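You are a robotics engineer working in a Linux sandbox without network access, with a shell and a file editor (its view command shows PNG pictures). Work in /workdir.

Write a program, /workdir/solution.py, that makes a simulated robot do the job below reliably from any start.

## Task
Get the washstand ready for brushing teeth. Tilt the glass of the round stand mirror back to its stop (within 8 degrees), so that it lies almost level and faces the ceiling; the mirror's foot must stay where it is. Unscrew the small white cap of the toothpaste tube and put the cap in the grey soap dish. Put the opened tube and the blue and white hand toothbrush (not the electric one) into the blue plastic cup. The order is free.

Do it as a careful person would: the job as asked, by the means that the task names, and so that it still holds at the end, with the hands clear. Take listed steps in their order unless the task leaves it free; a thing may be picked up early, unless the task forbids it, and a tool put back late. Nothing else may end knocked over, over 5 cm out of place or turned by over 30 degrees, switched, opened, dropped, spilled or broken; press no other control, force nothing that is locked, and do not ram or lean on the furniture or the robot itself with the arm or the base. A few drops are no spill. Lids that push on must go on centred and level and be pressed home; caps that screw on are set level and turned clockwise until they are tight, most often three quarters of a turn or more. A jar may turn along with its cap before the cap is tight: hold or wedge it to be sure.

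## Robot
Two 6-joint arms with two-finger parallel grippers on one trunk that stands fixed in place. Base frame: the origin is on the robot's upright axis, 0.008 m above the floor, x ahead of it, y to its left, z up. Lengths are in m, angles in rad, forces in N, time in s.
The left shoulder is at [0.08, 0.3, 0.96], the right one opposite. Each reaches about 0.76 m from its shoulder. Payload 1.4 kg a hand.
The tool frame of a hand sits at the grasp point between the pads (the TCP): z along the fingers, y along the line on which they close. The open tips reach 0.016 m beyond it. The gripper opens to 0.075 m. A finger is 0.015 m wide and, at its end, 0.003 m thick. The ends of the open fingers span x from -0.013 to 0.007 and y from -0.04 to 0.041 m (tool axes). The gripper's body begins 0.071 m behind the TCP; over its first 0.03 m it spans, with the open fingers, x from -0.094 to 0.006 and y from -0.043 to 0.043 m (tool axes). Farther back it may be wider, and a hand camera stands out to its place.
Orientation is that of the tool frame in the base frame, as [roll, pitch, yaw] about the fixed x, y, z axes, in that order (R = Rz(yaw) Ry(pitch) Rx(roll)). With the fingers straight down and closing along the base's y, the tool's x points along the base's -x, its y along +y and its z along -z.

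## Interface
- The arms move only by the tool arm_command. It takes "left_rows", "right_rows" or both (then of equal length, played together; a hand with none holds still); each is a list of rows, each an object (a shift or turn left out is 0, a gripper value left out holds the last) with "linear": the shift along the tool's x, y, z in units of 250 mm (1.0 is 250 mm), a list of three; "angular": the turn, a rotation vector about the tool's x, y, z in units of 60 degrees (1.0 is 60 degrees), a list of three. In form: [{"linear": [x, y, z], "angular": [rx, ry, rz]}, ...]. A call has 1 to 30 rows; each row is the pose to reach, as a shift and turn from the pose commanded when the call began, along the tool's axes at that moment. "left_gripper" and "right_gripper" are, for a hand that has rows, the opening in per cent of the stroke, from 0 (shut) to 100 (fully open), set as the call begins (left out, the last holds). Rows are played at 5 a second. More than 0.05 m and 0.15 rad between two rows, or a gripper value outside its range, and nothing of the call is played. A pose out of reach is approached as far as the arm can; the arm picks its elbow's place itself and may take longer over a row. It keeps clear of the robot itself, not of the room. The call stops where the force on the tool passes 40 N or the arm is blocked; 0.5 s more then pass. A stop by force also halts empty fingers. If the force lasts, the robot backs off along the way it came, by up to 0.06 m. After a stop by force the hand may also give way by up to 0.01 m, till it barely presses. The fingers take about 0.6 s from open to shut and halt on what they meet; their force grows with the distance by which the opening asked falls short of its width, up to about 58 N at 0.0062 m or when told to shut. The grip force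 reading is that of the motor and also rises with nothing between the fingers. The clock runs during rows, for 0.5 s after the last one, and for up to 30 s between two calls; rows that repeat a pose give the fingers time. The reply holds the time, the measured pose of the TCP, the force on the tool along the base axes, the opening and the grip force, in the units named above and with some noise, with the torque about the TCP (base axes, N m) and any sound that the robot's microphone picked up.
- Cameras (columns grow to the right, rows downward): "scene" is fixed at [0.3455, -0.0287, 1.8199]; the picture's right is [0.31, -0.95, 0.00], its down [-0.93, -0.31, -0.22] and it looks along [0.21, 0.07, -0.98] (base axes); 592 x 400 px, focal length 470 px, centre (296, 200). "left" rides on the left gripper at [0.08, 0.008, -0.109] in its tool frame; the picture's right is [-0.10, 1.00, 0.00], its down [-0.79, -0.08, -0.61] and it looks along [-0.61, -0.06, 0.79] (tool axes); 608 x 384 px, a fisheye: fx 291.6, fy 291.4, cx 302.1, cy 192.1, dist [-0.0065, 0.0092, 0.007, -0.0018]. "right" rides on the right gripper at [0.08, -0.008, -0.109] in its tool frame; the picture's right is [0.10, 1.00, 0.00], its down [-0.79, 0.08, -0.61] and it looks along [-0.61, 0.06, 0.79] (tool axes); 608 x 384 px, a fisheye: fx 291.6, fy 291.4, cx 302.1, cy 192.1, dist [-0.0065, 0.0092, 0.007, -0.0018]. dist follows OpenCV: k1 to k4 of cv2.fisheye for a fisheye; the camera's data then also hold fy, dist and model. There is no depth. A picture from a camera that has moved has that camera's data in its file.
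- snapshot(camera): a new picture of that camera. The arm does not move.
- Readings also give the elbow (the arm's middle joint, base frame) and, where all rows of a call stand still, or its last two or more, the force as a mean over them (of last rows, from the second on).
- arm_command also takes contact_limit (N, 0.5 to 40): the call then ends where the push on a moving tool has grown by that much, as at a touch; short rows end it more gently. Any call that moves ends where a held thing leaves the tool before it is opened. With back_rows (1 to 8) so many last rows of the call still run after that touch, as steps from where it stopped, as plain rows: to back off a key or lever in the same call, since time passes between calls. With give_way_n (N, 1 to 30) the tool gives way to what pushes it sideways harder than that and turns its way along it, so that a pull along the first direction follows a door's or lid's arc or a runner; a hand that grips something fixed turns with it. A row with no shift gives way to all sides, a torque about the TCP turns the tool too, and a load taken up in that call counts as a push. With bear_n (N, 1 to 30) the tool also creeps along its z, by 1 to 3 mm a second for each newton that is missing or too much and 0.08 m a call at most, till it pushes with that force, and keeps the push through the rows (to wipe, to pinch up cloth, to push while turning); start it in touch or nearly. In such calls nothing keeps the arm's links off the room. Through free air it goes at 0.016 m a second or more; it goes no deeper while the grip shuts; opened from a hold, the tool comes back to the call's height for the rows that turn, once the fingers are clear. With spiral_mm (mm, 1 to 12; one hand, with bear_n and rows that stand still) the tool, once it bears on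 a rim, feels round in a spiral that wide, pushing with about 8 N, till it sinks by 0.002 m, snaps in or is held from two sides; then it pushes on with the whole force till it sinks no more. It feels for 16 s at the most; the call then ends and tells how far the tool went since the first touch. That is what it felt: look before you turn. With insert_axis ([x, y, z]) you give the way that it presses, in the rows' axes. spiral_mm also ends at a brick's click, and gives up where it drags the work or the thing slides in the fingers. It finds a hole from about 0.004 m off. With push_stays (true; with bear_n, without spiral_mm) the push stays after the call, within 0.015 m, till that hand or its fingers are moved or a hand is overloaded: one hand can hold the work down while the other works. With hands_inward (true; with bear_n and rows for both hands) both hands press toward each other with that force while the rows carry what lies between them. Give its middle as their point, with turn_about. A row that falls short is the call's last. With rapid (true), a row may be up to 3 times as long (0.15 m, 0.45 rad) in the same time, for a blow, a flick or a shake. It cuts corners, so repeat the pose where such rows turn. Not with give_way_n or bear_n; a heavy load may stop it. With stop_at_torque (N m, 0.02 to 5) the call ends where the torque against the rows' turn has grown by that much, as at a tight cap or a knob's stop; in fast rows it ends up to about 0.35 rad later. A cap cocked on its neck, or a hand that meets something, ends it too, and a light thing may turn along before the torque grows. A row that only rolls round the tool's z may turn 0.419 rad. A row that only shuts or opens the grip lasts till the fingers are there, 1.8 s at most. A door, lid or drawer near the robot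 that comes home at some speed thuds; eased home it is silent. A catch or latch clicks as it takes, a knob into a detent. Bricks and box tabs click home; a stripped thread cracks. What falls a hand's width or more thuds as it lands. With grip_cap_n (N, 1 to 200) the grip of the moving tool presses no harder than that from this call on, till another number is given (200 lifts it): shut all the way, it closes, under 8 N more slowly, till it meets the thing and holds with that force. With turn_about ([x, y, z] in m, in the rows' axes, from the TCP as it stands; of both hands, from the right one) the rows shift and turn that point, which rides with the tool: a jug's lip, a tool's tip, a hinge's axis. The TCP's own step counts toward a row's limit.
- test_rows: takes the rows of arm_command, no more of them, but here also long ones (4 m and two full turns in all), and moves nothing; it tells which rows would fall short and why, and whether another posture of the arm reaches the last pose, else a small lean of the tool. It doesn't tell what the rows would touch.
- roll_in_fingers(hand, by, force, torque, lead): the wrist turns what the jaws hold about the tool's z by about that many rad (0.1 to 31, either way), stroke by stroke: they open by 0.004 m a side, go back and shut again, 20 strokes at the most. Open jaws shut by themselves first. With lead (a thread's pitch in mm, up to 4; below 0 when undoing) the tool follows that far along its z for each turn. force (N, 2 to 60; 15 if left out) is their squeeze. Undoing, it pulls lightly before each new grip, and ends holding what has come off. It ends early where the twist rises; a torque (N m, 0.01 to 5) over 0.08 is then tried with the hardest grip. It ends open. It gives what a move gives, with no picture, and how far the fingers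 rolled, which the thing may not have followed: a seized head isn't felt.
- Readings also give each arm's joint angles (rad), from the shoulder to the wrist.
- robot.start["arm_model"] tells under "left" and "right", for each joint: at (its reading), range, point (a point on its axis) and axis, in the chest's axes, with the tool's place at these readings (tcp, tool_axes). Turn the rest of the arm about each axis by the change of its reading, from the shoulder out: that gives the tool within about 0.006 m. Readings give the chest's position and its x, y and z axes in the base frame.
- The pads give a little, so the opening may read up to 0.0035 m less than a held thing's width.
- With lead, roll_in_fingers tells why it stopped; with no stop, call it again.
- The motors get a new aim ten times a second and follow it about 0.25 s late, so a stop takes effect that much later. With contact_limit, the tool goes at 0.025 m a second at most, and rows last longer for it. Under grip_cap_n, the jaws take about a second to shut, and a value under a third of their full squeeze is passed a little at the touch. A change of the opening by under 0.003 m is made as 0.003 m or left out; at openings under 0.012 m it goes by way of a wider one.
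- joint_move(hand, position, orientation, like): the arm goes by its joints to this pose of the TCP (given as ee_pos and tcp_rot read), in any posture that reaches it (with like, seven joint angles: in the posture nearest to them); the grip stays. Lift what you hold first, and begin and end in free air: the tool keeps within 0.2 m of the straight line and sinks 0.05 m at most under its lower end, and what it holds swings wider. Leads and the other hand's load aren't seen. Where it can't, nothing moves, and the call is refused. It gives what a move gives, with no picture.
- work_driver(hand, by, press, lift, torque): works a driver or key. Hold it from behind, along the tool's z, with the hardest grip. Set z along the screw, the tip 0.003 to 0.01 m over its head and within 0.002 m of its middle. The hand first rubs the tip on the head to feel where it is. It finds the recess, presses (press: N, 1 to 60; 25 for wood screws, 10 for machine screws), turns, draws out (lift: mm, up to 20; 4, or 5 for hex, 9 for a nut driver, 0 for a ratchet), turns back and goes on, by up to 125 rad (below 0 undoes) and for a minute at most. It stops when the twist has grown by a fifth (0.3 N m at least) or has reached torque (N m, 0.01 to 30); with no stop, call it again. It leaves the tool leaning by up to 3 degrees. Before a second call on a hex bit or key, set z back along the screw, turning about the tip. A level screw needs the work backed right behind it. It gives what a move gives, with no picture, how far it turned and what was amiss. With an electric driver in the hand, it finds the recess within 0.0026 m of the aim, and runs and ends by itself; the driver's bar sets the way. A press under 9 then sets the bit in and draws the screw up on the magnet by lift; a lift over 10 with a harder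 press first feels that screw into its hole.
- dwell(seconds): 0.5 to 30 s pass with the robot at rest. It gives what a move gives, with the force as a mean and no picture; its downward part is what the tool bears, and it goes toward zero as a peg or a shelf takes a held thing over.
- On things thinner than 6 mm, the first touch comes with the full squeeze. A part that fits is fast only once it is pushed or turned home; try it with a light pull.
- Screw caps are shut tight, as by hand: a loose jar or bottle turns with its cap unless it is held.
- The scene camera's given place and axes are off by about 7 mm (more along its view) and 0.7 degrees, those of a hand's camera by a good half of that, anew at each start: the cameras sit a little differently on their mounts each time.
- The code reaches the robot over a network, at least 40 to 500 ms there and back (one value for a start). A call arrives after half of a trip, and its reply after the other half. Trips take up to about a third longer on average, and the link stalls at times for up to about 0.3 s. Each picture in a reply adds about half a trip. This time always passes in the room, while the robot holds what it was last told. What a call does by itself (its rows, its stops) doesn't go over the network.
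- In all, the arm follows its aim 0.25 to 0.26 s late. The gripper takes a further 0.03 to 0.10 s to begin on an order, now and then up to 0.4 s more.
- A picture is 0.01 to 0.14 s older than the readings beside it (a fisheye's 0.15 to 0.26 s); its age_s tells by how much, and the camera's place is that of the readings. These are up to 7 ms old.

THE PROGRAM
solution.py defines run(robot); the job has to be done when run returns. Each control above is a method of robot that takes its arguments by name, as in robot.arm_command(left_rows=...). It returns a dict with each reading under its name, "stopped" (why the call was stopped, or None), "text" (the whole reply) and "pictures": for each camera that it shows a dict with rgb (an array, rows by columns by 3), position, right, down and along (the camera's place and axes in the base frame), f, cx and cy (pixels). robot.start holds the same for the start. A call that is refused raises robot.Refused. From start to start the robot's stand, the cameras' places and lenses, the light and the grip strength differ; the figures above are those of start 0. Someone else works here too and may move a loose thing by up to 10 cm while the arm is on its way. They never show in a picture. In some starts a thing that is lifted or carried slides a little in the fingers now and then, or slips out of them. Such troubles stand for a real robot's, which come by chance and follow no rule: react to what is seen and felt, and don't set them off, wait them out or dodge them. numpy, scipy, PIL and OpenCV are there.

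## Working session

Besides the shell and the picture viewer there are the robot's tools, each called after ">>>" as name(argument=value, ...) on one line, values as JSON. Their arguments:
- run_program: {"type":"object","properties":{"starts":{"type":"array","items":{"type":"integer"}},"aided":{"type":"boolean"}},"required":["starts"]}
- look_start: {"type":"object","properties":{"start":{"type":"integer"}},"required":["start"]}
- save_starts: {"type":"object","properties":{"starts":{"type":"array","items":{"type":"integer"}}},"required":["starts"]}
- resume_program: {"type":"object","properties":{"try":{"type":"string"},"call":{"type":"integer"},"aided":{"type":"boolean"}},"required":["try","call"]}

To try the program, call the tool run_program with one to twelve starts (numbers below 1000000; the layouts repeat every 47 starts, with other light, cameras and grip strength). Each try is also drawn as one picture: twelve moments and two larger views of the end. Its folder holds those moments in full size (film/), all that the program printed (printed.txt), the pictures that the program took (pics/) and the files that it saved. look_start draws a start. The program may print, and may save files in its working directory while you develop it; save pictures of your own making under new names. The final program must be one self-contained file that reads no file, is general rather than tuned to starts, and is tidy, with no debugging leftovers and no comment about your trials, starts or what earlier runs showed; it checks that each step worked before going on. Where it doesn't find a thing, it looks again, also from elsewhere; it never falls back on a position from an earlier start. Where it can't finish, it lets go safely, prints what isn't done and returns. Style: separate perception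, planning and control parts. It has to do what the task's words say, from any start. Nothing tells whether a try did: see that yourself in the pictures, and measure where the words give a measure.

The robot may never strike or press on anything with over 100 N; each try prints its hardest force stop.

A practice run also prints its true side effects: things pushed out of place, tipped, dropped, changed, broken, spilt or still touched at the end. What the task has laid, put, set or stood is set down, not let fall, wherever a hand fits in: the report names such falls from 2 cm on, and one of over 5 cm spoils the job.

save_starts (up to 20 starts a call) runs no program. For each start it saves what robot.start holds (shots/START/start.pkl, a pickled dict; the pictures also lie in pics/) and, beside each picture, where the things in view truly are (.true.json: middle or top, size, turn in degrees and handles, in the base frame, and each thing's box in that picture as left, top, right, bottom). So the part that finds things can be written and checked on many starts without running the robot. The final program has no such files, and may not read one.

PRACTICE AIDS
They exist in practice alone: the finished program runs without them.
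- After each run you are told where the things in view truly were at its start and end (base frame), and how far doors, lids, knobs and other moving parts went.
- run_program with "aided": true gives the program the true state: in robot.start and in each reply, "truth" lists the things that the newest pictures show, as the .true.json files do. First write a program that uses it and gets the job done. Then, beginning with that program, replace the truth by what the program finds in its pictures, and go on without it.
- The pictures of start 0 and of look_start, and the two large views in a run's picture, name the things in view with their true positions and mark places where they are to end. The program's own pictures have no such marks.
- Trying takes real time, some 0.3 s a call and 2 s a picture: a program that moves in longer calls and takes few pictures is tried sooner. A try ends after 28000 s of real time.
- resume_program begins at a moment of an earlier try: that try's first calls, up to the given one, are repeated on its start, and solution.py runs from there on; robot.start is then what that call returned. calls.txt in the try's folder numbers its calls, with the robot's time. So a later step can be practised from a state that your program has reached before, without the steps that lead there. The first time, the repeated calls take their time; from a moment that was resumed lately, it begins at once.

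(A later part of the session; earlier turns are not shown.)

```bash
cd /workdir && cat src/50_planning.py src/60_control.py
```

```text
# ======================================================================================
# Planning: grips, poses and paths that the arms can reach without touching anything
# ======================================================================================

REST = {hand: aimed([1, 0, -0.8], EY, [0.38, 0.42 * SIDE[hand], 1.12]) for hand in HANDS}
RAISED = {hand: aimed([0.3, 0, -1], EY, [0.38, 0.3 * SIDE[hand], 0.98]) for hand in HANDS}
SURVEY_ANGLES = np.array([[-0.3, 0.5, 1.2, 1.2, 0.7, 0.8], [0.3, 0.0, 1.9, 0.3, 1.1, 1.6], [0.0, 0.1, 1.8, 0.5, 0.8, 0.9],
                          [-0.3, 0.5, 1.1, 1.2, 1.1, 1.4], [0.4, 0.4, 1.0, 1.2, 1.7, 0.8], [0.6, 0.2, 1.5, 1.0, 2.2, 0.8],
                          [0.5, 0.1, 1.3, 1.2, 1.8, 0.3], [0.3, 0.4, 1.3, 0.7, 1.2, -1.6]])
SURVEY = {"right": arm_chain("right", SURVEY_ANGLES)[0],
          "left": arm_chain("left", SURVEY_ANGLES[::-1] * [-1, 1, 1, 1, -1, -1] + [0, 0, 0, 0, np.pi, 0])[0]}
APPROACH, RELEASE = 0.05, 0.016
CAP_HOLD = shift([-0.003, 0, TIP_REACH + 0.002]) @ turn(EY, np.pi / 2)
IMPOSSIBLE = 100


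def backed_off(tool, distance=APPROACH):
    return tool @ shift(-distance * EZ)


def lifted(tool, height=APPROACH):
    return shift(np.multiply.outer(height, EZ)) @ tool


def lowest(balls):
    return (balls[..., 2] - balls[..., 3]).min(-1)


def straight_path(start, goal):
    part = np.linspace(0, 1, 200)
    change = difference(goal, start)
    return make_pose(turn(change[3:], part)[:, :3, :3] @ start[:3, :3], place(start) + part[:, None] * change[:3])


def joint_path(hand, start, goal, bulges=np.zeros(12), count=400):
    """Tool poses on a line in joint space that bulges out in its first and its second half."""
    part = np.linspace(0, 1, count)[:, None]
    first, last = arm_angles(hand, start)[0], arm_angles(hand, goal)[0]
    early, late = bulges[..., None, :6], bulges[..., None, 6:]
    return arm_chain(hand, first + part * (last - first) + 4 * part * (1 - part) * (early + part * (late - early)))[0]


def side_grip(along, tilt, roll, camera_side, depth):
    """A tool pose in the frame of a long thing, with the fingers closing across it.

    The hand's camera is toward the thing's far end where camera_side is above 0, else toward
    its origin. A tilt above 0 leans the hand toward its camera's side. The thing's axis passes
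    the pads `depth` beyond the TCP.
    """
    along, depth = np.asarray(along)[..., None], np.asarray(depth)[..., None]
    upright = aimed(-EZ, np.where(np.asarray(camera_side)[..., None] > 0, -EY, EY))
    return shift(along * EX) @ turn(EX, roll) @ upright @ turn(EY, -tilt) @ shift(-PAD_MIDDLE * EX - depth * EZ)


def flat_grip(along, tilt, edge, camera_side):
    """A side grip on the tube's two flat faces, from one of its edges."""
    return side_grip(along, tilt, np.where(edge > 0, np.pi / 2, -np.pi / 2), camera_side, 0)


def upright_grip(along, tilt, quarter):
    """A side grip, from one of four sides, with which the tube can be stood on its crimp."""
    return side_grip(along, tilt, np.round(quarter) * np.pi / 2, -1, 0.003)


def centred(hold):
    """A long thing's pose in the tool's frame once the closing fingers have centred and aligned it."""
    along = -place(hold) @ axis(hold, 0)
    pinched = apply(hold, along * EX)[0]
    return nudge(np.r_[-pinched * EY, np.cross(axis(hold, 0), unit(axis(hold, 0) * (EX + EZ)))], pinched) @ hold


def cap_grip(roll):
    """A tool pose in the tube's frame that holds the cap from its top."""
    return shift(CAP_SEAT * EX) @ turn(EX, roll) @ inverse(CAP_HOLD)


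def rating(*margins):
    """One score for several margins, each scaled so that 0 is the least and 1 is ample."""
    margins = np.array(np.broadcast_arrays(*margins))
    return (np.sqrt(np.clip(margins, 0, 1)) + 10 * np.minimum(margins, 0)).sum(0) - IMPOSSIBLE * (margins < 0).any(0)


def best_plan(score, ranges, what, count=2000):
    low, high = np.transpose(ranges)
    for seed in range(3):
        choice, value = maximise(score, low, high, count, seed=seed)
        if value > -IMPOSSIBLE / 2:
            return choice
    raise StepFailed(f"no way was found {what}")


class Planner:
    """Plans for the arms as they stand and the washstand as it was last seen; moves nothing."""

    def __init__(self, calibration, arms, washstand):
        self.calibration, self.arms, self.washstand = calibration, arms, washstand

    def reach(self, hand, *tools):
        """The margin to the arm's full stretch and its joints' limits, both as read and in truth."""
        margins = []
        for tool in tools:
            for q, slack in (arm_angles(hand, tool), self.calibration.angles(hand, tool)):
                margins += [(slack - 0.012) / 0.03, np.minimum(q - JOINT_LOW, JOINT_HIGH - q).min(-1) / 0.2]
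        return np.min(margins, 0)

    def _with_load(self, hand, tool):
        arm = self.arms[hand]
        balls = arm_balls(hand, tool, arm.width)
        if arm.load is None:
            return balls
        return np.concatenate([balls, moved_balls(tool @ arm.hold, SHAPES[arm.load])], -2)

    def _other_arm(self, hand):
        return self._with_load(OTHER[hand], self.arms[OTHER[hand]].tool)

    def _room_for(self, hand, balls):
        return np.minimum(self.washstand.clearance(balls), gap(balls, self._other_arm(hand)))

    def route(self, hand, goal):
        """A free path to the goal; a load stays low and above the counter."""
        arm = self.arms[hand]
        count = 30
        at_ends = self._room_for(hand, self._with_load(hand, np.array([arm.goal, goal])))
        steps = np.arange(count)
        needed = np.minimum(0.012, np.minimum(at_ends[0] + 0.001 * steps, at_ends[1] + 0.001 * steps[::-1]) - 0.003)
        wanted = np.minimum(0.04, np.minimum(at_ends[0] + 0.006 * steps, at_ends[1] + 0.006 * steps[::-1]))

        def score(bulges):
            tools = joint_path(hand, arm.goal, goal, bulges, count)
            room = (self._room_for(hand, self._with_load(hand, tools)) - needed) / (wanted - needed)
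            reach = self.reach(hand, tools)
            value = 3 * rating(room.min(1), 10 * (reach.min(1) - np.minimum(0, reach[:, [0, -1]].min(1))) + 1)
            if arm.load:
                load = apply(tools @ arm.hold, MIDDLES[arm.load])[..., 0, :]
                value += 10 * np.minimum(look_up(self.washstand.edge_distances, load), 0.08).mean(1)
                value -= 4 * (load[..., 2].max(1) - load[:, [0, -1], 2].max(1))
            return value - 0.5 * np.linalg.norm(bulges, axis=1)

        low, high = np.full(12, -0.6), np.full(12, 0.6)
        for size in (0.3, 1, 2):
            bulges, value = maximise(score, size * low, size * high, count=200, start=np.zeros(12))
            if value > -IMPOSSIBLE / 2:
                return joint_path(hand, arm.goal, goal, bulges)
        raise StepFailed(f"no free path was found for the {hand} hand")

    def lookout(self, hand, points, other_tools=(), shunned=None):
        """A tool pose from which the hand's camera has the points in plain view.

        It leaves the other hand room for other_tools and, if a place is to be shunned, looks from elsewhere.
        """
        other, target = OTHER[hand], points.mean(0)
        other_arm = np.vstack([arm_balls(other, tool, self.arms[other].width) for tool in other_tools or [self.arms[other].tool]])
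        taken = np.vstack([self._with_load(other, tool) for tool in [*other_tools, self.arms[other].tool]])
        screens = np.vstack([other_arm[other_arm[:, 3] > 0.008], self.washstand.screens()])

        def cameras(azimuth, elevation, distance, roll, pan):
            sight = -np.cos(elevation)[:, None] * heading(azimuth) - np.sin(elevation)[:, None] * EZ
            return aimed(sight, EZ, target - distance[:, None] * sight) @ turn(EZ, roll) @ turn(EY, pan) @ turn(EX, -18 * DEG)

        def score(trials):
            camera = cameras(*trials.T)
            tool = camera @ inverse(self.calibration.mount(hand))
            reach = self.reach(hand, tool)
            room, sight = np.full((2, len(trials)), -0.1)
            hopeful = np.argsort(-reach)[:200]
            balls = self._with_load(hand, tool[hopeful])
            room[hopeful] = np.minimum(self.washstand.clearance(balls), gap(balls, taken)) - 0.03
            sight[hopeful] = np.minimum(sight_gap(place(camera[hopeful])[:, None], points, screens), 0.015).mean(1)
            value = rating(reach, room / 0.03) + 100 * sight - 8 * trials[:, 2] - trials[:, 4]**2 - (trials[:, 1] - 0.8)**2
            return value if shunned is None else value + 12 * np.minimum(np.linalg.norm(place(camera) - shunned, axis=1), 0.15)

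        ranges = [(np.pi / 2, 1.5 * np.pi), (20 * DEG, 80 * DEG), (0.27, 0.6), (-2, 2), (-0.4, 0.4)]
        choice = best_plan(score, ranges, f"for the {hand} hand's camera to look", count=4000)
        return cameras(*choice[:, None])[0] @ inverse(self.calibration.mount(hand))

    def pick(self, hand, name, grips, width):
        """The tool pose that takes a lying thing, with the fingertips just above what it lies on.

        grips holds the ranges of along, tilt and camera_side, as side_grip takes them.
        """
        pose, middle = self.washstand.poses[name], self.washstand.middle(name)
        upright = np.arctan2(-pose[2, 1], pose[2, 2])
        ground = self.washstand.counter + DISH_FLOOR * self.washstand.over_dish(apply(pose, np.mean(grips[0]) * EX))

        def tools(along, tilt, camera_side, roll, yaw):
            tool = shift(middle) @ turn(EZ, yaw) @ shift(-middle) @ pose @ side_grip(along, tilt, upright + roll, camera_side, 0.004)
            return lifted(tool, np.maximum(ground - lowest(finger_balls(tool, width)), 0))

        def score(trials):
            _, tilt, _, roll, _ = trials.T
            tool = tools(*trials.T)
            way = np.array([tool, lifted(tool)])
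            value = rating(self.reach(hand, *way), self._room_for(hand, limb_balls(hand, way)).min(0) / 0.02,
                           self.washstand.clearance(finger_balls(tool, width), ("counter", name)) / 0.01 + 0.3)
            return value - 6 * roll**2 - 0.5 * tilt**2

        ranges = grips + [(-20 * DEG, 20 * DEG), (-np.pi, np.pi) if name == "cap" else (0, 0)]
        return tools(*best_plan(score, ranges, f"for the {hand} hand to pick up the {name}"))

    def meeting(self, holder, grip, ranges, width, twist=0.0):
        """Where to hold a load so that the other hand can take it by grip(*choice), and that grip.

        With a twist, the load points upward and the other hand can turn that far about its axis.
        """
        taker, arm = OTHER[holder], self.arms[holder]
        middle = MIDDLES[arm.load]
        now = arm.goal @ arm.hold

        def poses(x, y, height, yaw, pitch, roll):
            spot = np.stack([x, y, self.washstand.counter + height], -1)
            return shift(spot) @ turn(EZ, yaw) @ turn(EY, pitch) @ turn(EX, roll) @ shift(-middle)

        def score(trials):
            pose = poses(*trials.T[:6])
            holding = pose @ inverse(arm.hold)
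            taking = [pose @ turn(EX, angle) @ grip(*trials.T[6:]) for angle in np.linspace(0, twist, 4 if twist else 1)]
            holding, taking = np.array([holding, backed_off(holding)]), np.array(taking + [backed_off(taking[0]), backed_off(taking[-1])])
            margins = np.full((6, len(trials)), -5.0)
            margins[0], margins[1] = self.reach(holder, *holding), self.reach(taker, *taking)
            hopeful = np.argsort(-np.minimum(margins[:2], 0).sum(0))[:400]
            first = arm_balls(holder, holding[:, hopeful], arm.width + 0.02)
            second = arm_balls(taker, taking[:, hopeful], width)
            margins[2, hopeful] = (np.minimum(gap(first[0], second).min(0), gap(first[1], second[0])) - 0.005) / 0.015
            margins[3, hopeful] = (self.washstand.clearance(first).min(0) - 0.015) / 0.025
            margins[4, hopeful] = (self.washstand.clearance(second).min(0) - 0.015) / 0.025
            margins[3] = np.minimum(margins[3], (self.washstand.clearance(moved_balls(pose, SHAPES[arm.load][[0, -1]])) - 0.02) / 0.02)
            margins[5] = look_up(self.washstand.edge_distances, apply(pose, middle)[:, 0]) / 0.1
            return rating(*margins) - 4 * trials[:, 2]

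        where = [(0.4, 0.65), (-0.15, 0.15), (0.05, 0.25), (-np.pi, np.pi), (-1.2, -0.3 if twist else 1.2), (-np.pi, np.pi)]
        choice = best_plan(score, where + ranges, f"to bring the {arm.load} to the {taker} hand", count=30000)
        return poses(*choice[:6]) @ inverse(arm.hold), grip(*choice[6:])

    def mirror_stroke(self, press):
        """Tool poses that push the glass to its stop with the fingertips and then `press` farther."""
        pivot = self.washstand.poses["mirror"] @ shift(MIRROR_PIVOT * EZ)
        tilts = np.r_[np.full(30, self.washstand.mirror_tilt), np.linspace(self.washstand.mirror_tilt, MIRROR_STOP, 80),
                      np.full(10, MIRROR_STOP)]
        off_glass = MIRROR_HALF_THICKNESS + np.r_[np.linspace(0.04, 0, 30), np.zeros(80), np.linspace(0, -press, 10)]

        def tools(lean, yaw, radius, rows):
            tips = pivot @ turn(EY, tilts[rows, None]) @ shift(-off_glass[rows, None, None] * EX + radius[:, None] * EZ)
            attitude = pivot @ turn(EZ, yaw) @ turn(EY, -lean) @ aimed(-EZ, EY)
            return make_pose(attitude[:, :3, :3], place(tips)) @ shift([-0.005, 0, -TIP_REACH])

        def score(trials):
            lean, yaw, radius = trials.T
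            value = rating(self.reach("left", *tools(lean, yaw, radius, [0, 30, 70, -1])))
            return value - (lean - 45 * DEG)**2 - yaw**2 + 20 * radius

        choice = best_plan(score, [(35 * DEG, 55 * DEG), (-0.5, 0.5), (0.035, 0.05)], "to reach the mirror")
        return tools(*choice[:, None], slice(None))[:, 0]

    def _set_down(self, hand, centre, spread, merit, what):
        """The tool pose that rests the load near the centre and level with it; merit rates the load's pose."""
        arm = self.arms[hand]
        middle = apply(arm.hold, MIDDLES[arm.load])[0]
        touching = np.vstack([moved_balls(arm.hold, SHAPES[arm.load]), finger_balls(np.eye(4), arm.width + RELEASE)])

        def tools(x, y, yaw, lean, roll):
            tool = shift(centre + np.stack([x, y, 0 * x], -1)) @ turn(EZ, yaw) @ turn(EY, -lean) @ aimed(-EZ, EY)
            tool = tool @ turn(EZ, roll) @ shift(-middle)
            return lifted(tool, centre[2] - lowest(moved_balls(tool, touching)))

        def score(trials):
            tool = tools(*trials.T)
            way = np.array([tool, lifted(tool)])
            room = np.minimum(self._room_for(hand, limb_balls(hand, way)).min(0),
                              self.washstand.clearance(moved_balls(tool, touching), ["counter"]))
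            value = rating(self.reach(hand, *way), (room - 0.003) / 0.015) + merit(tool @ arm.hold)
            return value - trials[:, 3]**2 - 100 * (apply(tool, middle)[:, 0, 2] - centre[2])

        ranges = [(-spread, spread)] * 2 + [(-2, 2), (0, 55 * DEG), (-2.2, 2.2)]
        return tools(*best_plan(score, ranges, what, count=3000)[:, None])[0]

    def lay_in_dish(self, hand):
        dish = self.washstand.poses["dish"]

        def merit(cap):
            return rating((-dish_outline_distance(place(inverse(dish) @ cap)[:, :2]) - 0.018) / 0.025)

        return self._set_down(hand, place(dish) + DISH_FLOOR * EZ, 0.045, merit, "to reach the dish")

    def lay_on_counter(self, hand):
        """Prefers a bare spot ahead of the robot and the far end to the right, which suits the right hand."""
        centre, shape = np.array([0.55, 0, self.washstand.counter]), SHAPES[self.arms[hand].load]

        def merit(load):
            free = look_up(self.washstand.free_distances, apply(load, shape[:, :3])).min(1)
            return 2 * rating((free - 0.015) / 0.03) - 1.5 * load[:, 1, 0] - 8 * np.linalg.norm(place(load) - centre, axis=1)

        return self._set_down(hand, centre, 0.25, merit, "to lay the load down")

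    def cup_tilts(self, hand, along):
        """The range of tilts of a side grip with which the hand can best stand a thing in the cup."""
        tilts, cup = np.linspace(-0.8, 0.1, 19), place(self.washstand.poses["cup"])
        tools = standing(cup + CUP_FLOOR * EZ, EZ, ROUND)[:, None] @ side_grip(along, tilts, 0, -1, 0.005)
        margins = self.reach(hand, tools, lifted(tools, CUP_HEIGHT + 0.02), backed_off(tools)).max(0)
        good = tilts[margins >= min(margins.max() - 0.3, 0.8)]
        return good.min(), good.max()

    def stand_in_cup(self, hand):
        """The poses that the load is to have above the cup and in it, relative to the cup's place."""
        arm, cup = self.arms[hand], shift(place(self.washstand.poses["cup"]))
        shape = SHAPES[arm.load]

        def loads(foot_x, foot_y, rim_x, rim_y, yaw):
            foot = np.stack([foot_x, foot_y, 0 * yaw], -1)
            load = standing(foot, np.stack([rim_x, rim_y, 0 * yaw + CUP_HEIGHT], -1) - foot, yaw)
            load = lifted(load, CUP_FLOOR + 0.002 - lowest(moved_balls(load, shape)))
            return np.array([load @ shift(out * EX) for out in np.linspace(CUP_HEIGHT + 0.02, 0, 5)])

        def score(trials):
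            poses = cup @ loads(*trials.T)
            above, within = poses[[0, -1]] @ inverse(arm.hold)
            way, balls = np.array([above, within, backed_off(within)]), moved_balls(poses, shape)
            from_wall = self.washstand.clearance(balls, set(self.washstand.poses) - {"cup"} | {"counter"}).min(0)
            from_others = self.washstand.clearance(balls, ("counter", "cup")).min(0)
            room = self._room_for(hand, arm_balls(hand, way, arm.width + RELEASE)).min(0)
            value = rating(self.reach(hand, *way), (from_wall - 0.001) / 0.005, (from_others + 0.002) / 0.012, (room - 0.002) / 0.012)
            return value + 20 * np.hypot(trials[:, 2], trials[:, 3]) - 20 * np.hypot(trials[:, 0], trials[:, 1])

        ranges = [(-0.02, 0.02)] * 2 + [(-0.028, 0.028)] * 2 + [(-np.pi, np.pi)]
        return loads(*best_plan(score, ranges, f"to stand the {arm.load} in the cup", count=4000))[[0, -1]]


# ======================================================================================
# Control: makes the soft arms go where the plans say
# ======================================================================================

def read_tool(reply, hand):
    return make_pose(Rotation.from_euler("xyz", reply[f"{hand}_tcp_rot"]).as_matrix(), reply[f"{hand}_ee_pos"])


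class Arm:
    """The state of one arm. Each joint trails its command, on the side that it last came from.

    load names what the hand holds and hold is its pose in the tool's frame. While the hand is
    in a tight spot, way_out is the pose to which it can go back in a straight line.
    """

    FRICTION_LAG = np.array([0.005, 0.011, 0.0065, 0.0055, 0.0065, 0.005])
    GEAR_PLAY = np.array([0.0023, 0.0008, 0.0003, 0.0003, 0.0007, 0.0007])

    def __init__(self, hand, calibration, reply):
        self.hand, self.calibration = hand, calibration
        self.update(reply)
        self.commanded = self.read_pose
        self.sense, self.lag, self.trim = np.zeros(6), self.FRICTION_LAG, np.zeros(6)
        self.goal_q = self.q
        self.load = self.hold = self.way_out = None

    def update(self, reply):
        self.read_pose = read_tool(reply, self.hand)
        self.width, self.read_angles = reply[f"{self.hand}_gripper_width"], reply[f"{self.hand}_joint angles"]

    def angles_at(self, read_pose):
        return arm_angles(self.hand, read_pose)[0] - self.sense * self.GEAR_PLAY

    @property
    def q(self):
        return self.angles_at(self.read_pose)

    @property
    def tool(self):
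        return self.calibration.tool(self.hand, self.q)

    @property
    def goal(self):
        return self.calibration.tool(self.hand, self.goal_q)

    def command_for(self, q):
        """The pose to command next so that the joints come to rest at q."""
        self.sense = np.clip(self.sense + (q - self.goal_q) / 0.001, -1, 1)
        kept = np.exp(-np.abs(q - self.goal_q).max() / 0.3)
        self.lag, self.trim = self.FRICTION_LAG + kept * (self.lag - self.FRICTION_LAG), kept * self.trim
        self.goal_q = q
        return arm_chain(self.hand, q + self.sense * self.lag + self.trim)[0]

    def corrected_command(self):
        """The pose to command next so that the joints make up for what they missed."""
        miss = self.goal_q - self.q
        miss[np.abs(miss) < 0.0015] = 0
        self.trim = np.clip(self.trim + miss / 2, -0.025, 0.025)
        self.lag = np.clip(self.lag + self.sense * miss / 2, 0, 0.025)
        self.sense = np.where(miss == 0, self.sense, np.sign(miss))
        return self.command_for(self.goal_q)

    def row(self, pose):
        step = inverse(self.commanded) @ pose
        return {"linear": (place(step) / 0.25).tolist(),
                "angular": (Rotation.from_matrix(step[:3, :3]).as_rotvec() / (60 * DEG)).tolist()}


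def paced(path, speed):
    """Poses along a finely sampled path, one for each row, with a gentle start and end."""
    steps = np.array([difference(b, a) for a, b in zip(path, path[1:])]).reshape(-1, 2, 3)
    limits = [0.2 * speed, min(0.11, 1.2 * speed)]
    progress = np.r_[0, np.cumsum((np.linalg.norm(steps, axis=-1) / limits).max(1))]
    count = int(progress[-1]) + 3
    pace = np.minimum(1, np.minimum(np.arange(count) + 1, count - np.arange(count)) / 3)
    while pace.sum() < progress[-1]:
        pace = np.insert(pace, len(pace) // 2, 1)
    picks = np.searchsorted(progress, np.cumsum(pace) / pace.sum() * progress[-1])
    return path[np.r_[np.minimum(picks[:-1], len(path) - 1), -1]]


class Driver:
    """Moves the arms and the fingers and takes the pictures."""

    FAST, CARRY, SLOW, CREEP = 0.18, 0.1, 0.035, 0.02
    ROWS_PER_CALL = 30

    def __init__(self, robot):
        self.robot = robot
        views = {camera: View(camera, picture) for camera, picture in robot.start["pictures"].items()}
        self.calibration = Calibration({hand: read_tool(robot.start, hand) for hand in HANDS}, views)
        self.arms = {hand: Arm(hand, self.calibration, robot.start) for hand in HANDS}

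    def _call(self, control, **arguments):
        try:
            reply = getattr(self.robot, control)(**arguments)
        except self.robot.Refused as refusal:
            raise StepFailed(f"{control} was refused: {refusal}") from refusal
        for hand, arm in self.arms.items():
            if f"{hand}_ee_pos" in reply:
                arm.update(reply)
        return reply

    def look(self, camera):
        view = View(camera, self._call("snapshot", camera=camera)["pictures"][camera])
        view.postures = {hand: (arm.q, arm.width) for hand, arm in self.arms.items()}
        self.calibration.locate(view)
        return view

    def wait(self, seconds):
        self._call("dwell", seconds=seconds)

    def _relax(self, hand):
        """Commands the pose that the arm has, after a call that left the commanded one unknown."""
        arm = self.arms[hand]
        arm.goal_q, arm.commanded, arm.trim = arm.q, arm.read_pose, np.zeros(6)
        with contextlib.suppress(StepFailed):
            self._call("joint_move", hand=hand, position=place(arm.commanded).tolist(), like=list(arm.read_angles),
                       orientation=Rotation.from_matrix(arm.commanded[:3, :3]).as_euler("xyz").tolist())

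    def _play(self, commands, **options):
        length = max(map(len, commands.values()))
        commands = {hand: poses + poses[-1:] * (length - len(poses)) for hand, poses in commands.items()}
        for first in range(0, length, self.ROWS_PER_CALL):
            part = {hand: poses[first:first + self.ROWS_PER_CALL] for hand, poses in commands.items()}
            rows = {f"{hand}_rows": [self.arms[hand].row(pose) for pose in poses] for hand, poses in part.items()}
            try:
                reply = self._call("arm_command", **rows, **options)
                if reply["stopped"] or "out of reach" in reply["text"]:
                    raise StepFailed(f"a move ended early: {reply['stopped'] or 'out of reach'}")
            except StepFailed:
                for hand in part:
                    self._relax(hand)
                raise
            for hand, poses in part.items():
                self.arms[hand].commanded = poses[-1]

    def follow(self, paths, speed):
        """Takes each hand along its finely sampled path of true tool poses."""
        commands = {}
        for hand, path in paths.items():
            angles, _ = self.calibration.angles(hand, paced(path, speed))
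            commands[hand] = [self.arms[hand].command_for(q) for q in angles]
        self._play(commands)

    def straight(self, hand, goal, speed=SLOW):
        self.follow({hand: straight_path(self.arms[hand].goal, goal)}, speed)

    def settle(self, hand, tolerance=0.001):
        """Corrects the command until the TCP is at its goal."""
        arm = self.arms[hand]
        for _ in range(5):
            miss = difference(arm.goal, arm.tool)
            if np.linalg.norm(miss[:3]) < tolerance and np.linalg.norm(miss[3:]) < 1.5 * DEG:
                return
            self._play({hand: [arm.corrected_command()] * 2})

    def open(self, hand, width=STROKE):
        self._play({hand: [self.arms[hand].commanded] * 3}, **{f"{hand}_gripper": min(100.0, 100 * width / STROKE)})

    def grip(self, hand, force):
        """Shuts the fingers with that force and gives the width of what they hold."""
        arm = self.arms[hand]
        self._play({hand: [arm.commanded] * 7}, grip_cap_n=force, **{f"{hand}_gripper": 0})
        for _ in range(6):
            before = arm.width
            self.wait(0.6)
            if abs(arm.width - before) < 0.00025:
                break
        return arm.width
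```

```bash
cd /workdir && cat src/30_finding.py dev/wrap.py dev/fake.py
```

```text
# ======================================================================================
# Perception: finds the things by fitting their outlines to the pictures
# ======================================================================================

RED, BLUE, DARK, PLAIN, FACE = range(5)
COLOUR_AXES = np.array([[1, -0.5, -0.5], [-0.3, -0.7, 1], [-1 / 3, -1 / 3, -1 / 3]], np.float32)
FAINT_EDGE = np.array([0.15, 0.1, 0.12, 0.08], np.float32)
ROUND = (np.arange(36) + 0.5) * 10 * DEG
LENGTHWISE = aimed(EX, EZ)
CAMERA_DOUBTS = {"scene": 0.001, "left": 0.002, "right": 0.002}

# Short pieces of edge: their middles, the directions across them and off the paint, the paint and their lengths.
Outline = collections.namedtuple("Outline", "points across paint length")
# A pose, and how much of the outline was found there, from 0 to 1: of its most telling paint, and of all of it.
Fit = collections.namedtuple("Fit", "pose quality overall")


class Surface:
    """A painted mesh made of closed rings, which follow each other like the turns of a right-handed screw."""

    def __init__(self, points, paint):
        self.points, self.paint = points, np.broadcast_to(paint, points.shape[:2])
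        self.tangents = np.roll(points, -1, 1) - np.roll(points, 1, 1), np.gradient(points, axis=0)
        self.normals = unit(np.cross(*map(unit, self.tangents)))

    def outline(self, eye):
        """The edges that the eye sees, where the surface turns away and where its paint changes."""
        sight = unit(eye - self.points)
        facing = (sight * self.normals).sum(-1)
        for way, tangents in enumerate(self.tangents):
            points, normals, paint, next_facing = (np.roll(values, -1, way) for values in
                                                   (self.points, self.normals, self.paint, facing))
            linked = np.arange(len(points))[:, None] < len(points) - 1 + way
            across = np.cross(tangents, sight) / 2
            length = np.linalg.norm(across, axis=-1)
            at = linked & (facing * next_facing < 0)
            part = (facing[at] / (facing - next_facing)[at])[:, None]
            yield Outline(self.points[at] + part * (points - self.points)[at],
                          unit(self.normals[at] + part * (normals - self.normals)[at]),
                          np.minimum(paint[at], PLAIN), length[at])
            at = linked & (paint != self.paint) & (facing > 0.15)
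            outward = (across * (points - self.points)).sum(-1) * (paint - self.paint)
            yield Outline((points + self.points)[at] / 2, unit(across[at]) * np.sign(outward[at, None]),
                          np.minimum(paint, self.paint)[at], length[at])


def rings(profile, squareness=2.0):
    """Mesh points round the z axis, from rows of a height and one or two half sizes. A doubled row is a sharp edge."""
    profile = np.asarray(profile, float)
    ring = heading(ROUND) / np.linalg.norm(heading(ROUND), squareness, axis=1, keepdims=True) + EZ
    return ring * profile[:, None, [1, -1, 0]]


def cylinder(radius, low, high):
    return rings([(low, radius / 2), (low, radius), *((z, radius) for z in np.linspace(low, high, 4)),
                  (high, radius), (high, radius / 2)])


def tube_surface(capped):
    along = TUBE_SHOULDER - 0.001 - 0.004 * np.arange(36)[::-1]
    top = CAP_SEAT + CAP_LENGTH
    cap = [(z, CAP_RADIUS) for z in (CAP_SEAT, top - 0.011, top - 0.006, top - 0.0004, top - 0.0004)]
    cap += [(top, CAP_RADIUS - 0.0004), (top, CAP_RADIUS - 0.0004), (top, CAP_RADIUS / 2)]
    nozzle = [(CAP_SEAT, 0.005), (TUBE_LENGTH, 0.004)]
    profile = np.vstack([np.c_[along, np.transpose(tube_section(along))], np.array(cap if capped else nozzle)[:, [0, 1, 1]]])
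    label = (np.abs(profile[:, :1] - 0.093) < 0.04) & (np.abs(ROUND - 115 * DEG) > 55 * DEG)
    badge = (np.abs(profile[:, :1] - 0.027) < 0.014) & (np.abs(ROUND - 90 * DEG) < 40 * DEG)
    paint = np.select([label, badge, profile[:, :1] < top], [RED, BLUE, PLAIN], FACE)
    return Surface(apply(LENGTHWISE, rings(profile)), paint)


def brush_surface():
    along = 0.0035 + 0.00385 * np.r_[0:25, 25:42:2]
    width = np.interp(along, [0, 0.02, 0.045, 0.092, 0.15], [0.004, 0.0068, 0.0076, 0.0055, 0.003])
    grip = np.abs(along[:, None] - 0.0593) < 0.0346
    return Surface(apply(LENGTHWISE, rings(np.c_[along, width, 0.68 * width])[:, 1::3]), np.where(grip, BLUE, PLAIN))


def vessel_surface(foot, rim, height, paint, squareness=2.0):
    wall = np.linspace([0, *foot], [height, *rim], 2 + int(height / 0.01))
    return Surface(rings([wall[0] * [1, 0.5, 0.5], wall[0], *wall, wall[-1], wall[-1] * [1, 0.5, 0.5]], squareness), paint)


def yoke_surface():
    wire = apply(shift((MIRROR_RADIUS + 0.008) * EY), 0.003 * heading(ROUND[::3]))
    return Surface(apply(shift(MIRROR_PIVOT * EZ) @ turn(EX, np.linspace(np.pi, 2 * np.pi, 17)), wire), DARK)


SURFACES = {
    "tube": [tube_surface(capped=True)],
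    "open tube": [tube_surface(capped=False)],
    "cap": [Surface(apply(LENGTHWISE, cylinder(CAP_RADIUS, 0, CAP_LENGTH)), PLAIN)],
    "brush": [brush_surface()],
    "cup": [vessel_surface([CUP_FOOT_RADIUS] * 2, [CUP_RIM_RADIUS] * 2, CUP_HEIGHT, BLUE)],
    "dish": [vessel_surface(DISH_HALF - 0.0055, DISH_HALF - 0.0025, DISH_HEIGHT, DARK, squareness=5.5)],
    "mirror": [Surface(cylinder(MIRROR_FOOT_RADIUS, 0, 0.0035), DARK), yoke_surface()],
    "glass": [Surface(apply(LENGTHWISE, cylinder(MIRROR_RADIUS, -MIRROR_HALF_THICKNESS, MIRROR_HALF_THICKNESS)), PLAIN)],
}


def visible_outline(surfaces, pose, view, above=0.0):
    eye = apply(inverse(pose), place(view.pose))[0]
    local = Outline(*map(np.concatenate, zip(*(part for surface in surfaces for part in surface.outline(eye)))))
    outline = local._replace(points=apply(pose, local.points), across=local.across @ pose[:3, :3].T)
    seen = view.sees(outline.points) & (outline.points[:, 2] > above)
    return Outline(*(values[seen] for values in outline))


def edge_strengths(view, outline, offsets):
    """How clearly, from 0 to 1, the picture shows each piece's kind of edge at each offset across it."""
    points, across, paint = outline.points[:, None], outline.across[:, None], outline.paint[:, None]
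    sight = points - place(view.pose)
    pixel = np.linalg.norm(sight, axis=-1, keepdims=True) / view.focal[0]
    half = np.maximum(1.1 * pixel, max(0.0006, 1.5 * (offsets[1] - offsets[0])))
    lines = points + offsets[:, None] * across + np.multiply.outer([-1, 0, 1], half * np.cross(unit(sight), across))
    inner, outer = (sample(view.tint, view.project(lines + side * half * across)).mean(0) for side in (-1, 1))
    contrasts = [*np.moveaxis((inner - outer) @ COLOUR_AXES.T, -1, 0), np.sqrt(((inner - outer)**2).mean(-1))]
    contrast = cv2.GaussianBlur(np.maximum(np.choose(paint, contrasts), 0), (7, 1), 1.0)
    return cv2.GaussianBlur(contrast / (cv2.dilate(contrast, np.ones((1, 15))) + FAINT_EDGE[paint]), (7, 1), 1.2)


def climb(profiles, follow, centre, starts):
    """The likeliest amounts that are reached from any of the starts, and the profiles' values there.

    Each amount is normally distributed; profile k is read follow[k] @ (amounts - centre) from its middle.
    """
    def read(table, trials):
        at = (trials - centre) @ follow.T + table.shape[1] // 2
        return sample(table, np.stack(np.broadcast_arrays(at, np.arange(len(table))), -1))

    slopes = np.gradient(profiles, axis=1)
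    bends = np.maximum(-np.diff(profiles, 2, axis=1).min(1), 0)
    give = inverse(0.6 * follow.T @ (bends[:, None] * follow) + np.eye(len(centre)))
    for kept in (60, 12, 1):
        pace = 0
        for _ in range(12):
            pace = 0.7 * pace + (read(slopes, starts) @ follow - starts) @ give
            starts = starts + pace
        starts = starts[np.argsort(0.5 * (starts**2).sum(1) - read(profiles, starts).sum(1))[:kept]]
    return starts[0], read(profiles, starts)[0]


def fit_outline(surfaces, views, pose, pivot, freedom, above=0.0):
    """Moves a thing from the pose to where its outline above that height best matches the pictures.

    Each row of freedom is a likely motion about the pivot, as nudge takes it. Each camera may
    still be a little off its place; the pose is given as the first view's camera sees it.
    """
    motions = {}
    for i, (camera, doubt) in enumerate(CAMERA_DOUBTS.items()):
        motions[camera] = np.vstack([freedom, doubt * np.eye(9, 3, -3 * i) @ np.eye(3, 6)])
    rng, amounts = np.random.default_rng(0), np.zeros(len(freedom) + 9)
    for spread, step, count in ((1.4, 0.0012, 300), (0.6, 0.0006, 150), (0.25, 0.0003, 60)):
        outlines = {view: visible_outline(surfaces, nudge(amounts @ motions[view.camera], pivot) @ pose, view, above)
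                    for view in views}
        outlines = {view: outline for view, outline in outlines.items() if len(outline.points)}
        if not outlines:
            return Fit(pose, 0.0, 0.0)
        whole = Outline(*map(np.concatenate, zip(*outlines.values())))
        follow = np.vstack([np.c_[outline.across, np.cross(outline.points - pivot, outline.across)] @ motions[view.camera].T
                            for view, outline in outlines.items()])
        strengths = np.vstack([edge_strengths(view, outline, step * np.arange(-35, 36)) for view, outline in outlines.items()])
        worth = np.where(whole.paint == PLAIN, 350, 550)
        starts = amounts + spread * np.linspace(0, 1, count)[:, None]**0.3 * rng.normal(size=(count, len(amounts)))
        amounts, values = climb((strengths * (worth * whole.length)[:, None]).astype(np.float32), follow / step, amounts, starts)
    matched, telling = values / worth, whole.paint == min(surface.paint.min() for surface in surfaces)
    return Fit(nudge(amounts @ motions[views[0].camera], pivot) @ pose,
               matched[telling].sum() / max(0.1, whole.length[telling].sum()), matched.sum() / max(0.1, whole.length.sum()))


def paint_map(view, paint):
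    """How much, from 0 to 1, each pixel looks like that paint."""
    red, green, blue = np.moveaxis(view.tint, -1, 0)
    if paint == RED:
        return np.clip((red - green - 2 * np.abs(blue - green) - 0.03) / 0.25, 0, 1)
    if paint == BLUE:
        return np.clip((blue - green - 0.2) / 0.2, 0, 1)
    return np.clip((-green - 0.2) / 0.3, 0, 1) * np.clip((0.4 - np.ptp(view.tint, axis=-1)) / 0.2, 0, 1)


def likely_patches(views, images, height, size, region):
    """Poses in a region of the map where a patch of that length and width stands out most in the views' images."""
    points = map_points(height)
    seen = np.array([view.sees(points) for view in views], np.float32)
    level = (seen * [sample(image, view.project(points)) for view, image in zip(views, images)]).sum(0) / (seen.sum(0) + 0.3)
    half = int((max(size) * 0.65 + 0.012) / MAP_STEP)
    offsets = MAP_STEP * np.moveaxis(np.mgrid[-half:half + 1, -half:half + 1], 0, -1)
    yaws = np.arange(0, np.pi, np.pi if size[0] == size[1] else 10 * DEG)
    responses = []
    for yaw in yaws:
        outside = (np.abs(offsets @ turn(EZ, yaw)[:2, :2]) - np.divide(size, 2)).max(-1)
        patch, halo = outside <= 0, (outside > 0.003) & (outside < 0.018)
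        responses.append(cv2.filter2D(level, -1, patch / patch.sum() - halo / halo.sum()))
    best, best_yaw = region * np.max(responses, 0), yaws[np.argmax(responses, 0)]
    poses = []
    while len(poses) < 4 and best.max() > 0.04:
        cell = np.unravel_index(best.argmax(), best.shape)
        poses.append(shift(points[cell]) @ turn(EZ, best_yaw[cell]))
        best[np.linalg.norm(points - points[cell], axis=-1) < max(size)] = 0
    return poses


# The patch of paint that gives a resting thing away: its size, its height above the counter, the poses
# that the thing may have in the patch's frame, and the least quality of a fit that is to be believed.
Patch = collections.namedtuple("Patch", "paint size height poses least_quality")
ENDS = (np.eye(4), turn(EZ, np.pi))
PATCHES = {
    "tube": Patch(RED, (0.08, 0.012), 0.0065,
                  [end @ turn(EY, -3.7 * DEG) @ turn(EX, roll) @ shift(-0.093 * EX) for end in ENDS for roll in (0, np.pi)], 0.2),
    "brush": Patch(BLUE, (0.07, 0.012), 0.005, [end @ shift(-0.059 * EX) for end in ENDS], 0.42),
    "cup": Patch(BLUE, (0.07, 0.07), 0.055, [shift(-0.055 * EZ)], 0.42),
    "dish": Patch(DARK, (0.118, 0.084), 0.015, [shift(-0.015 * EZ)], 0.36),
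    "mirror": Patch(DARK, (0.098, 0.098), 0.0, [turn(EZ, yaw) for yaw in (-0.3, 0, 0.3)], 0.3),
}


def freedom_at_rest(sideways, yaw, upward=0.0005, tip=0.0):
    return np.diag([sideways, sideways, upward, tip, tip, yaw])


def freedom_in_fingers(tool, load):
    """A long thing between the pads may slide along them, swivel and roll."""
    x, y, z = tool[:3, :3].T
    shifts = np.array([0.005 * x, 0.0015 * y, 0.005 * z])
    turns = np.array([0.07 * y, 0.08 * axis(load, 0), 0.02 * np.cross(y, axis(load, 0))])
    return np.block([[shifts, 0 * shifts], [0 * turns, turns]])


def nearest_views(views, point, count=5):
    """The views that show most detail round the point, in their given order."""
    around = point + 0.05 * heading(ROUND[::4])
    detail = [view.sees(around).mean() * view.focal[0] / np.linalg.norm(point - place(view.pose)) for view in views]
    return [views[i] for i in sorted(np.argsort(detail)[-count:])]


def best_fit(fits):
    return max(fits, key=lambda fit: fit.quality + fit.overall, default=Fit(None, 0.0, 0.0))


def map_counter(scene, height):
    """The washstand as the scene picture shows it, still without its things."""
    bare = (scene.tint[..., 1] > -0.5) & (np.ptp(scene.tint, axis=-1) < 0.2)
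    bare = sample(bare.astype(np.uint8), scene.project(map_points(height)), cv2.INTER_NEAREST)
    contours, _ = cv2.findContours(cv2.morphologyEx(bare, cv2.MORPH_OPEN, np.ones((15, 15))),
                                   cv2.RETR_EXTERNAL, cv2.CHAIN_APPROX_SIMPLE)
    if not contours:
        raise StepFailed("the counter was not found")
    top = cv2.fillConvexPoly(np.zeros_like(bare), cv2.convexHull(max(contours, key=cv2.contourArea)), 1)
    inside, outside, free = (MAP_STEP * cv2.distanceTransform(mask, cv2.DIST_L2, 5) for mask in (top, 1 - top, top & bare))
    return Washstand(height, inside - outside, free)


class Finder:
    """Keeps the washstand and the hands' holds up to date from pictures; moves nothing.

    Each method tells whether it saw what it looked for.
    """

    def __init__(self, washstand, first_scene):
        self.washstand, self.first_scene = washstand, first_scene

    def _fit(self, name, views, pose, pivot, freedom, above=0.0):
        surfaces = SURFACES["open tube" if name == "tube" and not self.washstand.capped else name]
        return fit_outline(surfaces, nearest_views(views, pivot), pose, pivot, freedom, above)

    def _region(self, name):
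        """The part of the map in which a thing can be: near where it was, or else anywhere within reach."""
        if name in self.washstand.poses:
            return np.linalg.norm(MAP_XY - self.washstand.middle(name)[:2], axis=-1) < 0.17
        return (self.washstand.edge_distances > 0) & (np.linalg.norm(MAP_XY, axis=-1) < 0.95)

    def on_counter(self, name, views):
        washstand, patch = self.washstand, PATCHES[name]
        images = [paint_map(view, patch.paint) for view in views]
        spots = likely_patches(views, images, washstand.counter + patch.height, patch.size, self._region(name))
        starts = [spot @ pose for spot in spots for pose in patch.poses]
        if name in washstand.poses:
            starts.append(washstand.poses[name])
        freedom = freedom_at_rest(0.008, 0.07, 0.008, 0.15) if name in washstand.fallen else freedom_at_rest(0.008, 0.07)
        for _ in range(2):
            fit = best_fit(self._fit(name, views, start, apply(start, MIDDLES[name])[0], freedom) for start in starts)
            if fit.quality < 0.6 * patch.least_quality:
                return False
            starts = [fit.pose]
        return self._keep(name, fit, fit.quality >= patch.least_quality)

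    def _keep(self, name, fit, believed):
        if believed:
            self.washstand.poses[name] = fit.pose
        return believed

    def in_hand(self, arm, views):
        tool, load = arm.tool, arm.tool @ arm.hold
        freedom = freedom_in_fingers(tool, load)
        slides = [np.zeros(6)] + [3 * sign * freedom[i] for i in (0, 2, 3) for sign in (-1, 1)]
        fits = [self._fit(arm.load, views, nudge(slide, place(tool)) @ load, place(tool), freedom) for slide in slides]
        fit = best_fit([fits[0]._replace(overall=fits[0].overall + 0.05)] + fits[1:])
        if fit.quality < PATCHES[arm.load].least_quality:
            return False
        arm.hold = inverse(tool) @ fit.pose
        return True

    def in_cup(self, name, views):
        """Looks for the part of a long thing that stands out of the cup."""
        floor = place(self.washstand.poses["cup"]) + CUP_FLOOR * EZ
        starts = [standing(floor - 0.012 * heading(way), 0.038 * heading(way) + CUP_HEIGHT * EZ, way + roll)
                  for way in ROUND[::4] for roll in (ROUND[::9] if name == "tube" else [0])]
        if name in self.washstand.poses:
            starts.append(self.washstand.poses[name])
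        freedom, rim = freedom_at_rest(0.005, 0.25, 0.002, 0.08), self.washstand.counter + CUP_HEIGHT
        fit = best_fit(self._fit(name, views, start, apply(start, CUP_HEIGHT * EX)[0], freedom, rim) for start in starts)
        return self._keep(name, fit, fit.overall > 0.4 and (name == "brush" or fit.quality > 0.2))

    def loose_cap(self, views):
        """Looks for the cap where something small is bright or has changed. Its pose is given as if it lay."""
        washstand, scene = self.washstand, next(view for view in views if view.camera == "scene")
        change = np.abs(blur(scene.tint - self.first_scene.tint, 1.0)).mean(-1)
        clues = [([scene], [np.clip(change / 0.08 - 0.2, 0, 1)]),
                 (views, [np.clip(view.tint.min(-1) / 0.7 + 0.8, 0, 1) for view in views])]
        spots = [place(spot) for clue in clues for spot in
                 likely_patches(*clue, washstand.counter + CAP_RADIUS, (0.018, 0.018), self._region("cap"))]
        spots = [spot + DISH_FLOOR * EZ * washstand.over_dish(spot) for spot in spots]
        if "cap" in washstand.poses:
            spots.append(washstand.middle("cap"))
        attitudes = [turn(EY, np.pi / 2), *turn(EZ, np.arange(4) * np.pi / 4)]
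        fit = best_fit(self._fit("cap", views, shift(spot) @ attitude @ shift(-MIDDLES["cap"]), spot,
                                 freedom_at_rest(0.004, 0.25, 0.001, 0.1)) for spot in spots for attitude in attitudes)
        if fit.quality < 0.5:
            return False
        washstand.poses["cap"] = shift(apply(fit.pose, MIDDLES["cap"])[0] - MIDDLES["cap"])
        return True

    def mirror_tilt(self, views):
        pivot = self.washstand.poses["mirror"] @ shift(MIRROR_PIVOT * EZ)
        freedom = np.vstack([freedom_at_rest(0.002, 0.02), np.r_[0, 0, 0, 5 * DEG * axis(pivot, 1)]])
        fit = best_fit(self._fit("glass", views, pivot @ turn(EY, tilt), place(pivot), freedom)
                       for tilt in np.linspace(0, MIRROR_STOP, 8))
        if fit.quality < 0.4:
            return False
        self.washstand.mirror_tilt = np.clip(difference(fit.pose, pivot)[3:] @ axis(pivot, 1), 0, MIRROR_STOP)
        return True




import pickle as _pk, traceback as _tb, time as _time
np.set_printoptions(precision=4,suppress=True,linewidth=170)
class _Log:
    def __init__(s,r): s.r=r;s.start=r.start;s.Refused=r.Refused;s.log=[('start',{},r.start)];s.last=dict(r.start);s.T={t['name']:t for t in r.start.get('truth',[])}
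    def __getattr__(s,n):
        def f(**kw):
            try: r=getattr(s.r,n)(**kw)
            except s.Refused as e: print('REFUSED',n,e);raise
            s.log.append((n,kw,dict(r,pictures={}) if n!='snapshot' else r));s.last.update(r);s.T.update({t['name']:t for t in r.get('truth',[])})
            for l in r['text'].split('\n'):
                if l.startswith(('heard','stopped')) or 'reach' in l: print('  TEXT',n,l[:150])
            return r
        return f
_run=run
_look=Driver.look
def _look2(s,c):
    v=_look(s,c);s.robot.log[-1][1].update(pose=v.pose,postures=v.postures,tools={h:a.tool for h,a in s.arms.items()},errors=s.calibration.errors.copy(),loads={h:(a.load,a.hold,a.width) for h,a in s.arms.items()});v.index=len(s.robot.log)-1;return v
Driver.look=_look2
import builtins as _b, copy as _copy
_OUT=[];_CALLS=[]
def print(*a): _OUT.append('%d t%.0f '%(len(LOG.log)-1,LOG.last['clock'])+' '.join(map(str,a)))
_N={'tube':'toothpaste tube','cap':'toothpaste tube cap','brush':'spare toothbrush','cup':'plastic cup','dish':'soap dish','mirror':'stand mirror'}
_bf=best_fit
def best_fit(f):
    global _F
    _F=_bf(f);return _F
def _spy(m):
    o=getattr(Finder,m)
    def f(s,*a):
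        name={'loose_cap':'cap','mirror_tilt':'glass'}.get(m) or (a[0] if isinstance(a[0],str) else a[0].load);W=s.washstand
        _CALLS.append((m,name,[v.index for v in a[-1]],dict(W.poses),dict(W.fallen),W.capped,dict(LOG.T),(a[0].tool,a[0].hold) if m=='in_hand' else None))
        r=o(s,*a);e=''
        if name=='glass': e='%.1f true %s'%(W.mirror_tilt/DEG,LOG.T.get('tilting mirror glass',{}).get('now'))
        elif _F.pose is not None:
            c=apply(_F.pose,MIDDLES[name])[0];e=str(c.round(3))+(' err %s'%((c-LOG.T[_N[name]]['centre'])*1000).round(0) if _N[name] in LOG.T else '')
            if m=='in_hand': e+=' slid %.1f'%(1000*displacement(name,_CALLS[-1][-1][1],a[0].hold))
        print(' ',m,name,'ok' if r else 'NO','%.2f/%.2f'%(_F.quality,_F.overall),e);return r
    setattr(Finder,m,f)
for _m in ('on_counter','in_hand','in_cup','loose_cap','mirror_tilt'):_spy(_m)
def _spy2(m):
    o=getattr(Job,m)
    def f(s,*a):
        h=a[0] if a else 'right';r=None
        try: r=o(s,*a);return r
        finally: A=s.arms[h];l=LOG.last;print(' ',m,h,r if r is not None else '',(difference(A.tool,A.goal)*1000)[:3].round(1),'F',l[h+'_contact_force'],'w',l[h+'_gripper_width'],l[h+'_grasp_force'])
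    setattr(Job,m,f)
for _m in ('enter','grip','cap_comes_off'):_spy2(_m)
def run(robot):
    global LOG
    LOG=_Log(robot)
    try:_run(LOG)
    except Exception: print(_tb.format_exc()[-1500:])
    finally:
        open('out.txt','w').write('\n'.join(_OUT)+'\n');_b.print(sum('Setback' in l for l in _OUT),'setbacks;',_OUT[-1][-300:]);_pk.dump(LOG.log,open('log.pkl','wb'));_pk.dump(_CALLS,open('finds.pkl','wb'))
# kinematic stand-in for the robot, to catch plain errors before a run
import sys;from common import *
ns={};exec(compile(open('/workdir/solution.py').read(),'solution.py','exec'),ns);globals().update({k:v for k,v in ns.items() if k!='start'})
class Fake:
    class Refused(Exception):pass
    def __init__(s,n):
        s.start=dict(start(n),truth=list(truth(n).values()));s.T={h:read_tool(s.start,h) for h in HANDS};s.w={h:0.075 for h in HANDS};s.t=0
    def reply(s):
        r=dict(s.start,stopped=None,clock=s.t)
        for h in HANDS:r.update({h+'_ee_pos':place(s.T[h]),h+'_tcp_rot':Rotation.from_matrix(s.T[h][:3,:3]).as_euler('xyz'),h+'_gripper_width':s.w[h]})
        return r
    def arm_command(s,**k):
        for h in HANDS:
            T0=s.T[h];assert len(k.get(h+'_rows',[]))<=30
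            for r in k.get(h+'_rows',[]):
                T=T0@make_pose(Rotation.from_rotvec(np.array(r['angular'])*np.pi/3).as_matrix(),np.array(r['linear'])*.25);e=np.linalg.norm(difference(T,s.T[h]).reshape(2,3),axis=1);assert e[0]<0.05 and e[1]<0.15,e;s.T[h]=T;s.t+=0.2
            if h+'_gripper' in k:s.w[h]=max(0.017,k[h+'_gripper']*0.00075)
        s.t+=0.5;return s.reply()
    def snapshot(s,camera):return {'pictures':s.start['pictures']}
    def __getattr__(s,n):return lambda **k:s.reply()
n=int(sys.argv[1])
def av(s,*a):s.errors[6]=truth(n)['plastic cup']['foot_top_z'][0]-0.78;return True
Calibration.add_view=av;Calibration.add_fingertips=av;os.chdir('/tmp');run(Fake(n))
```

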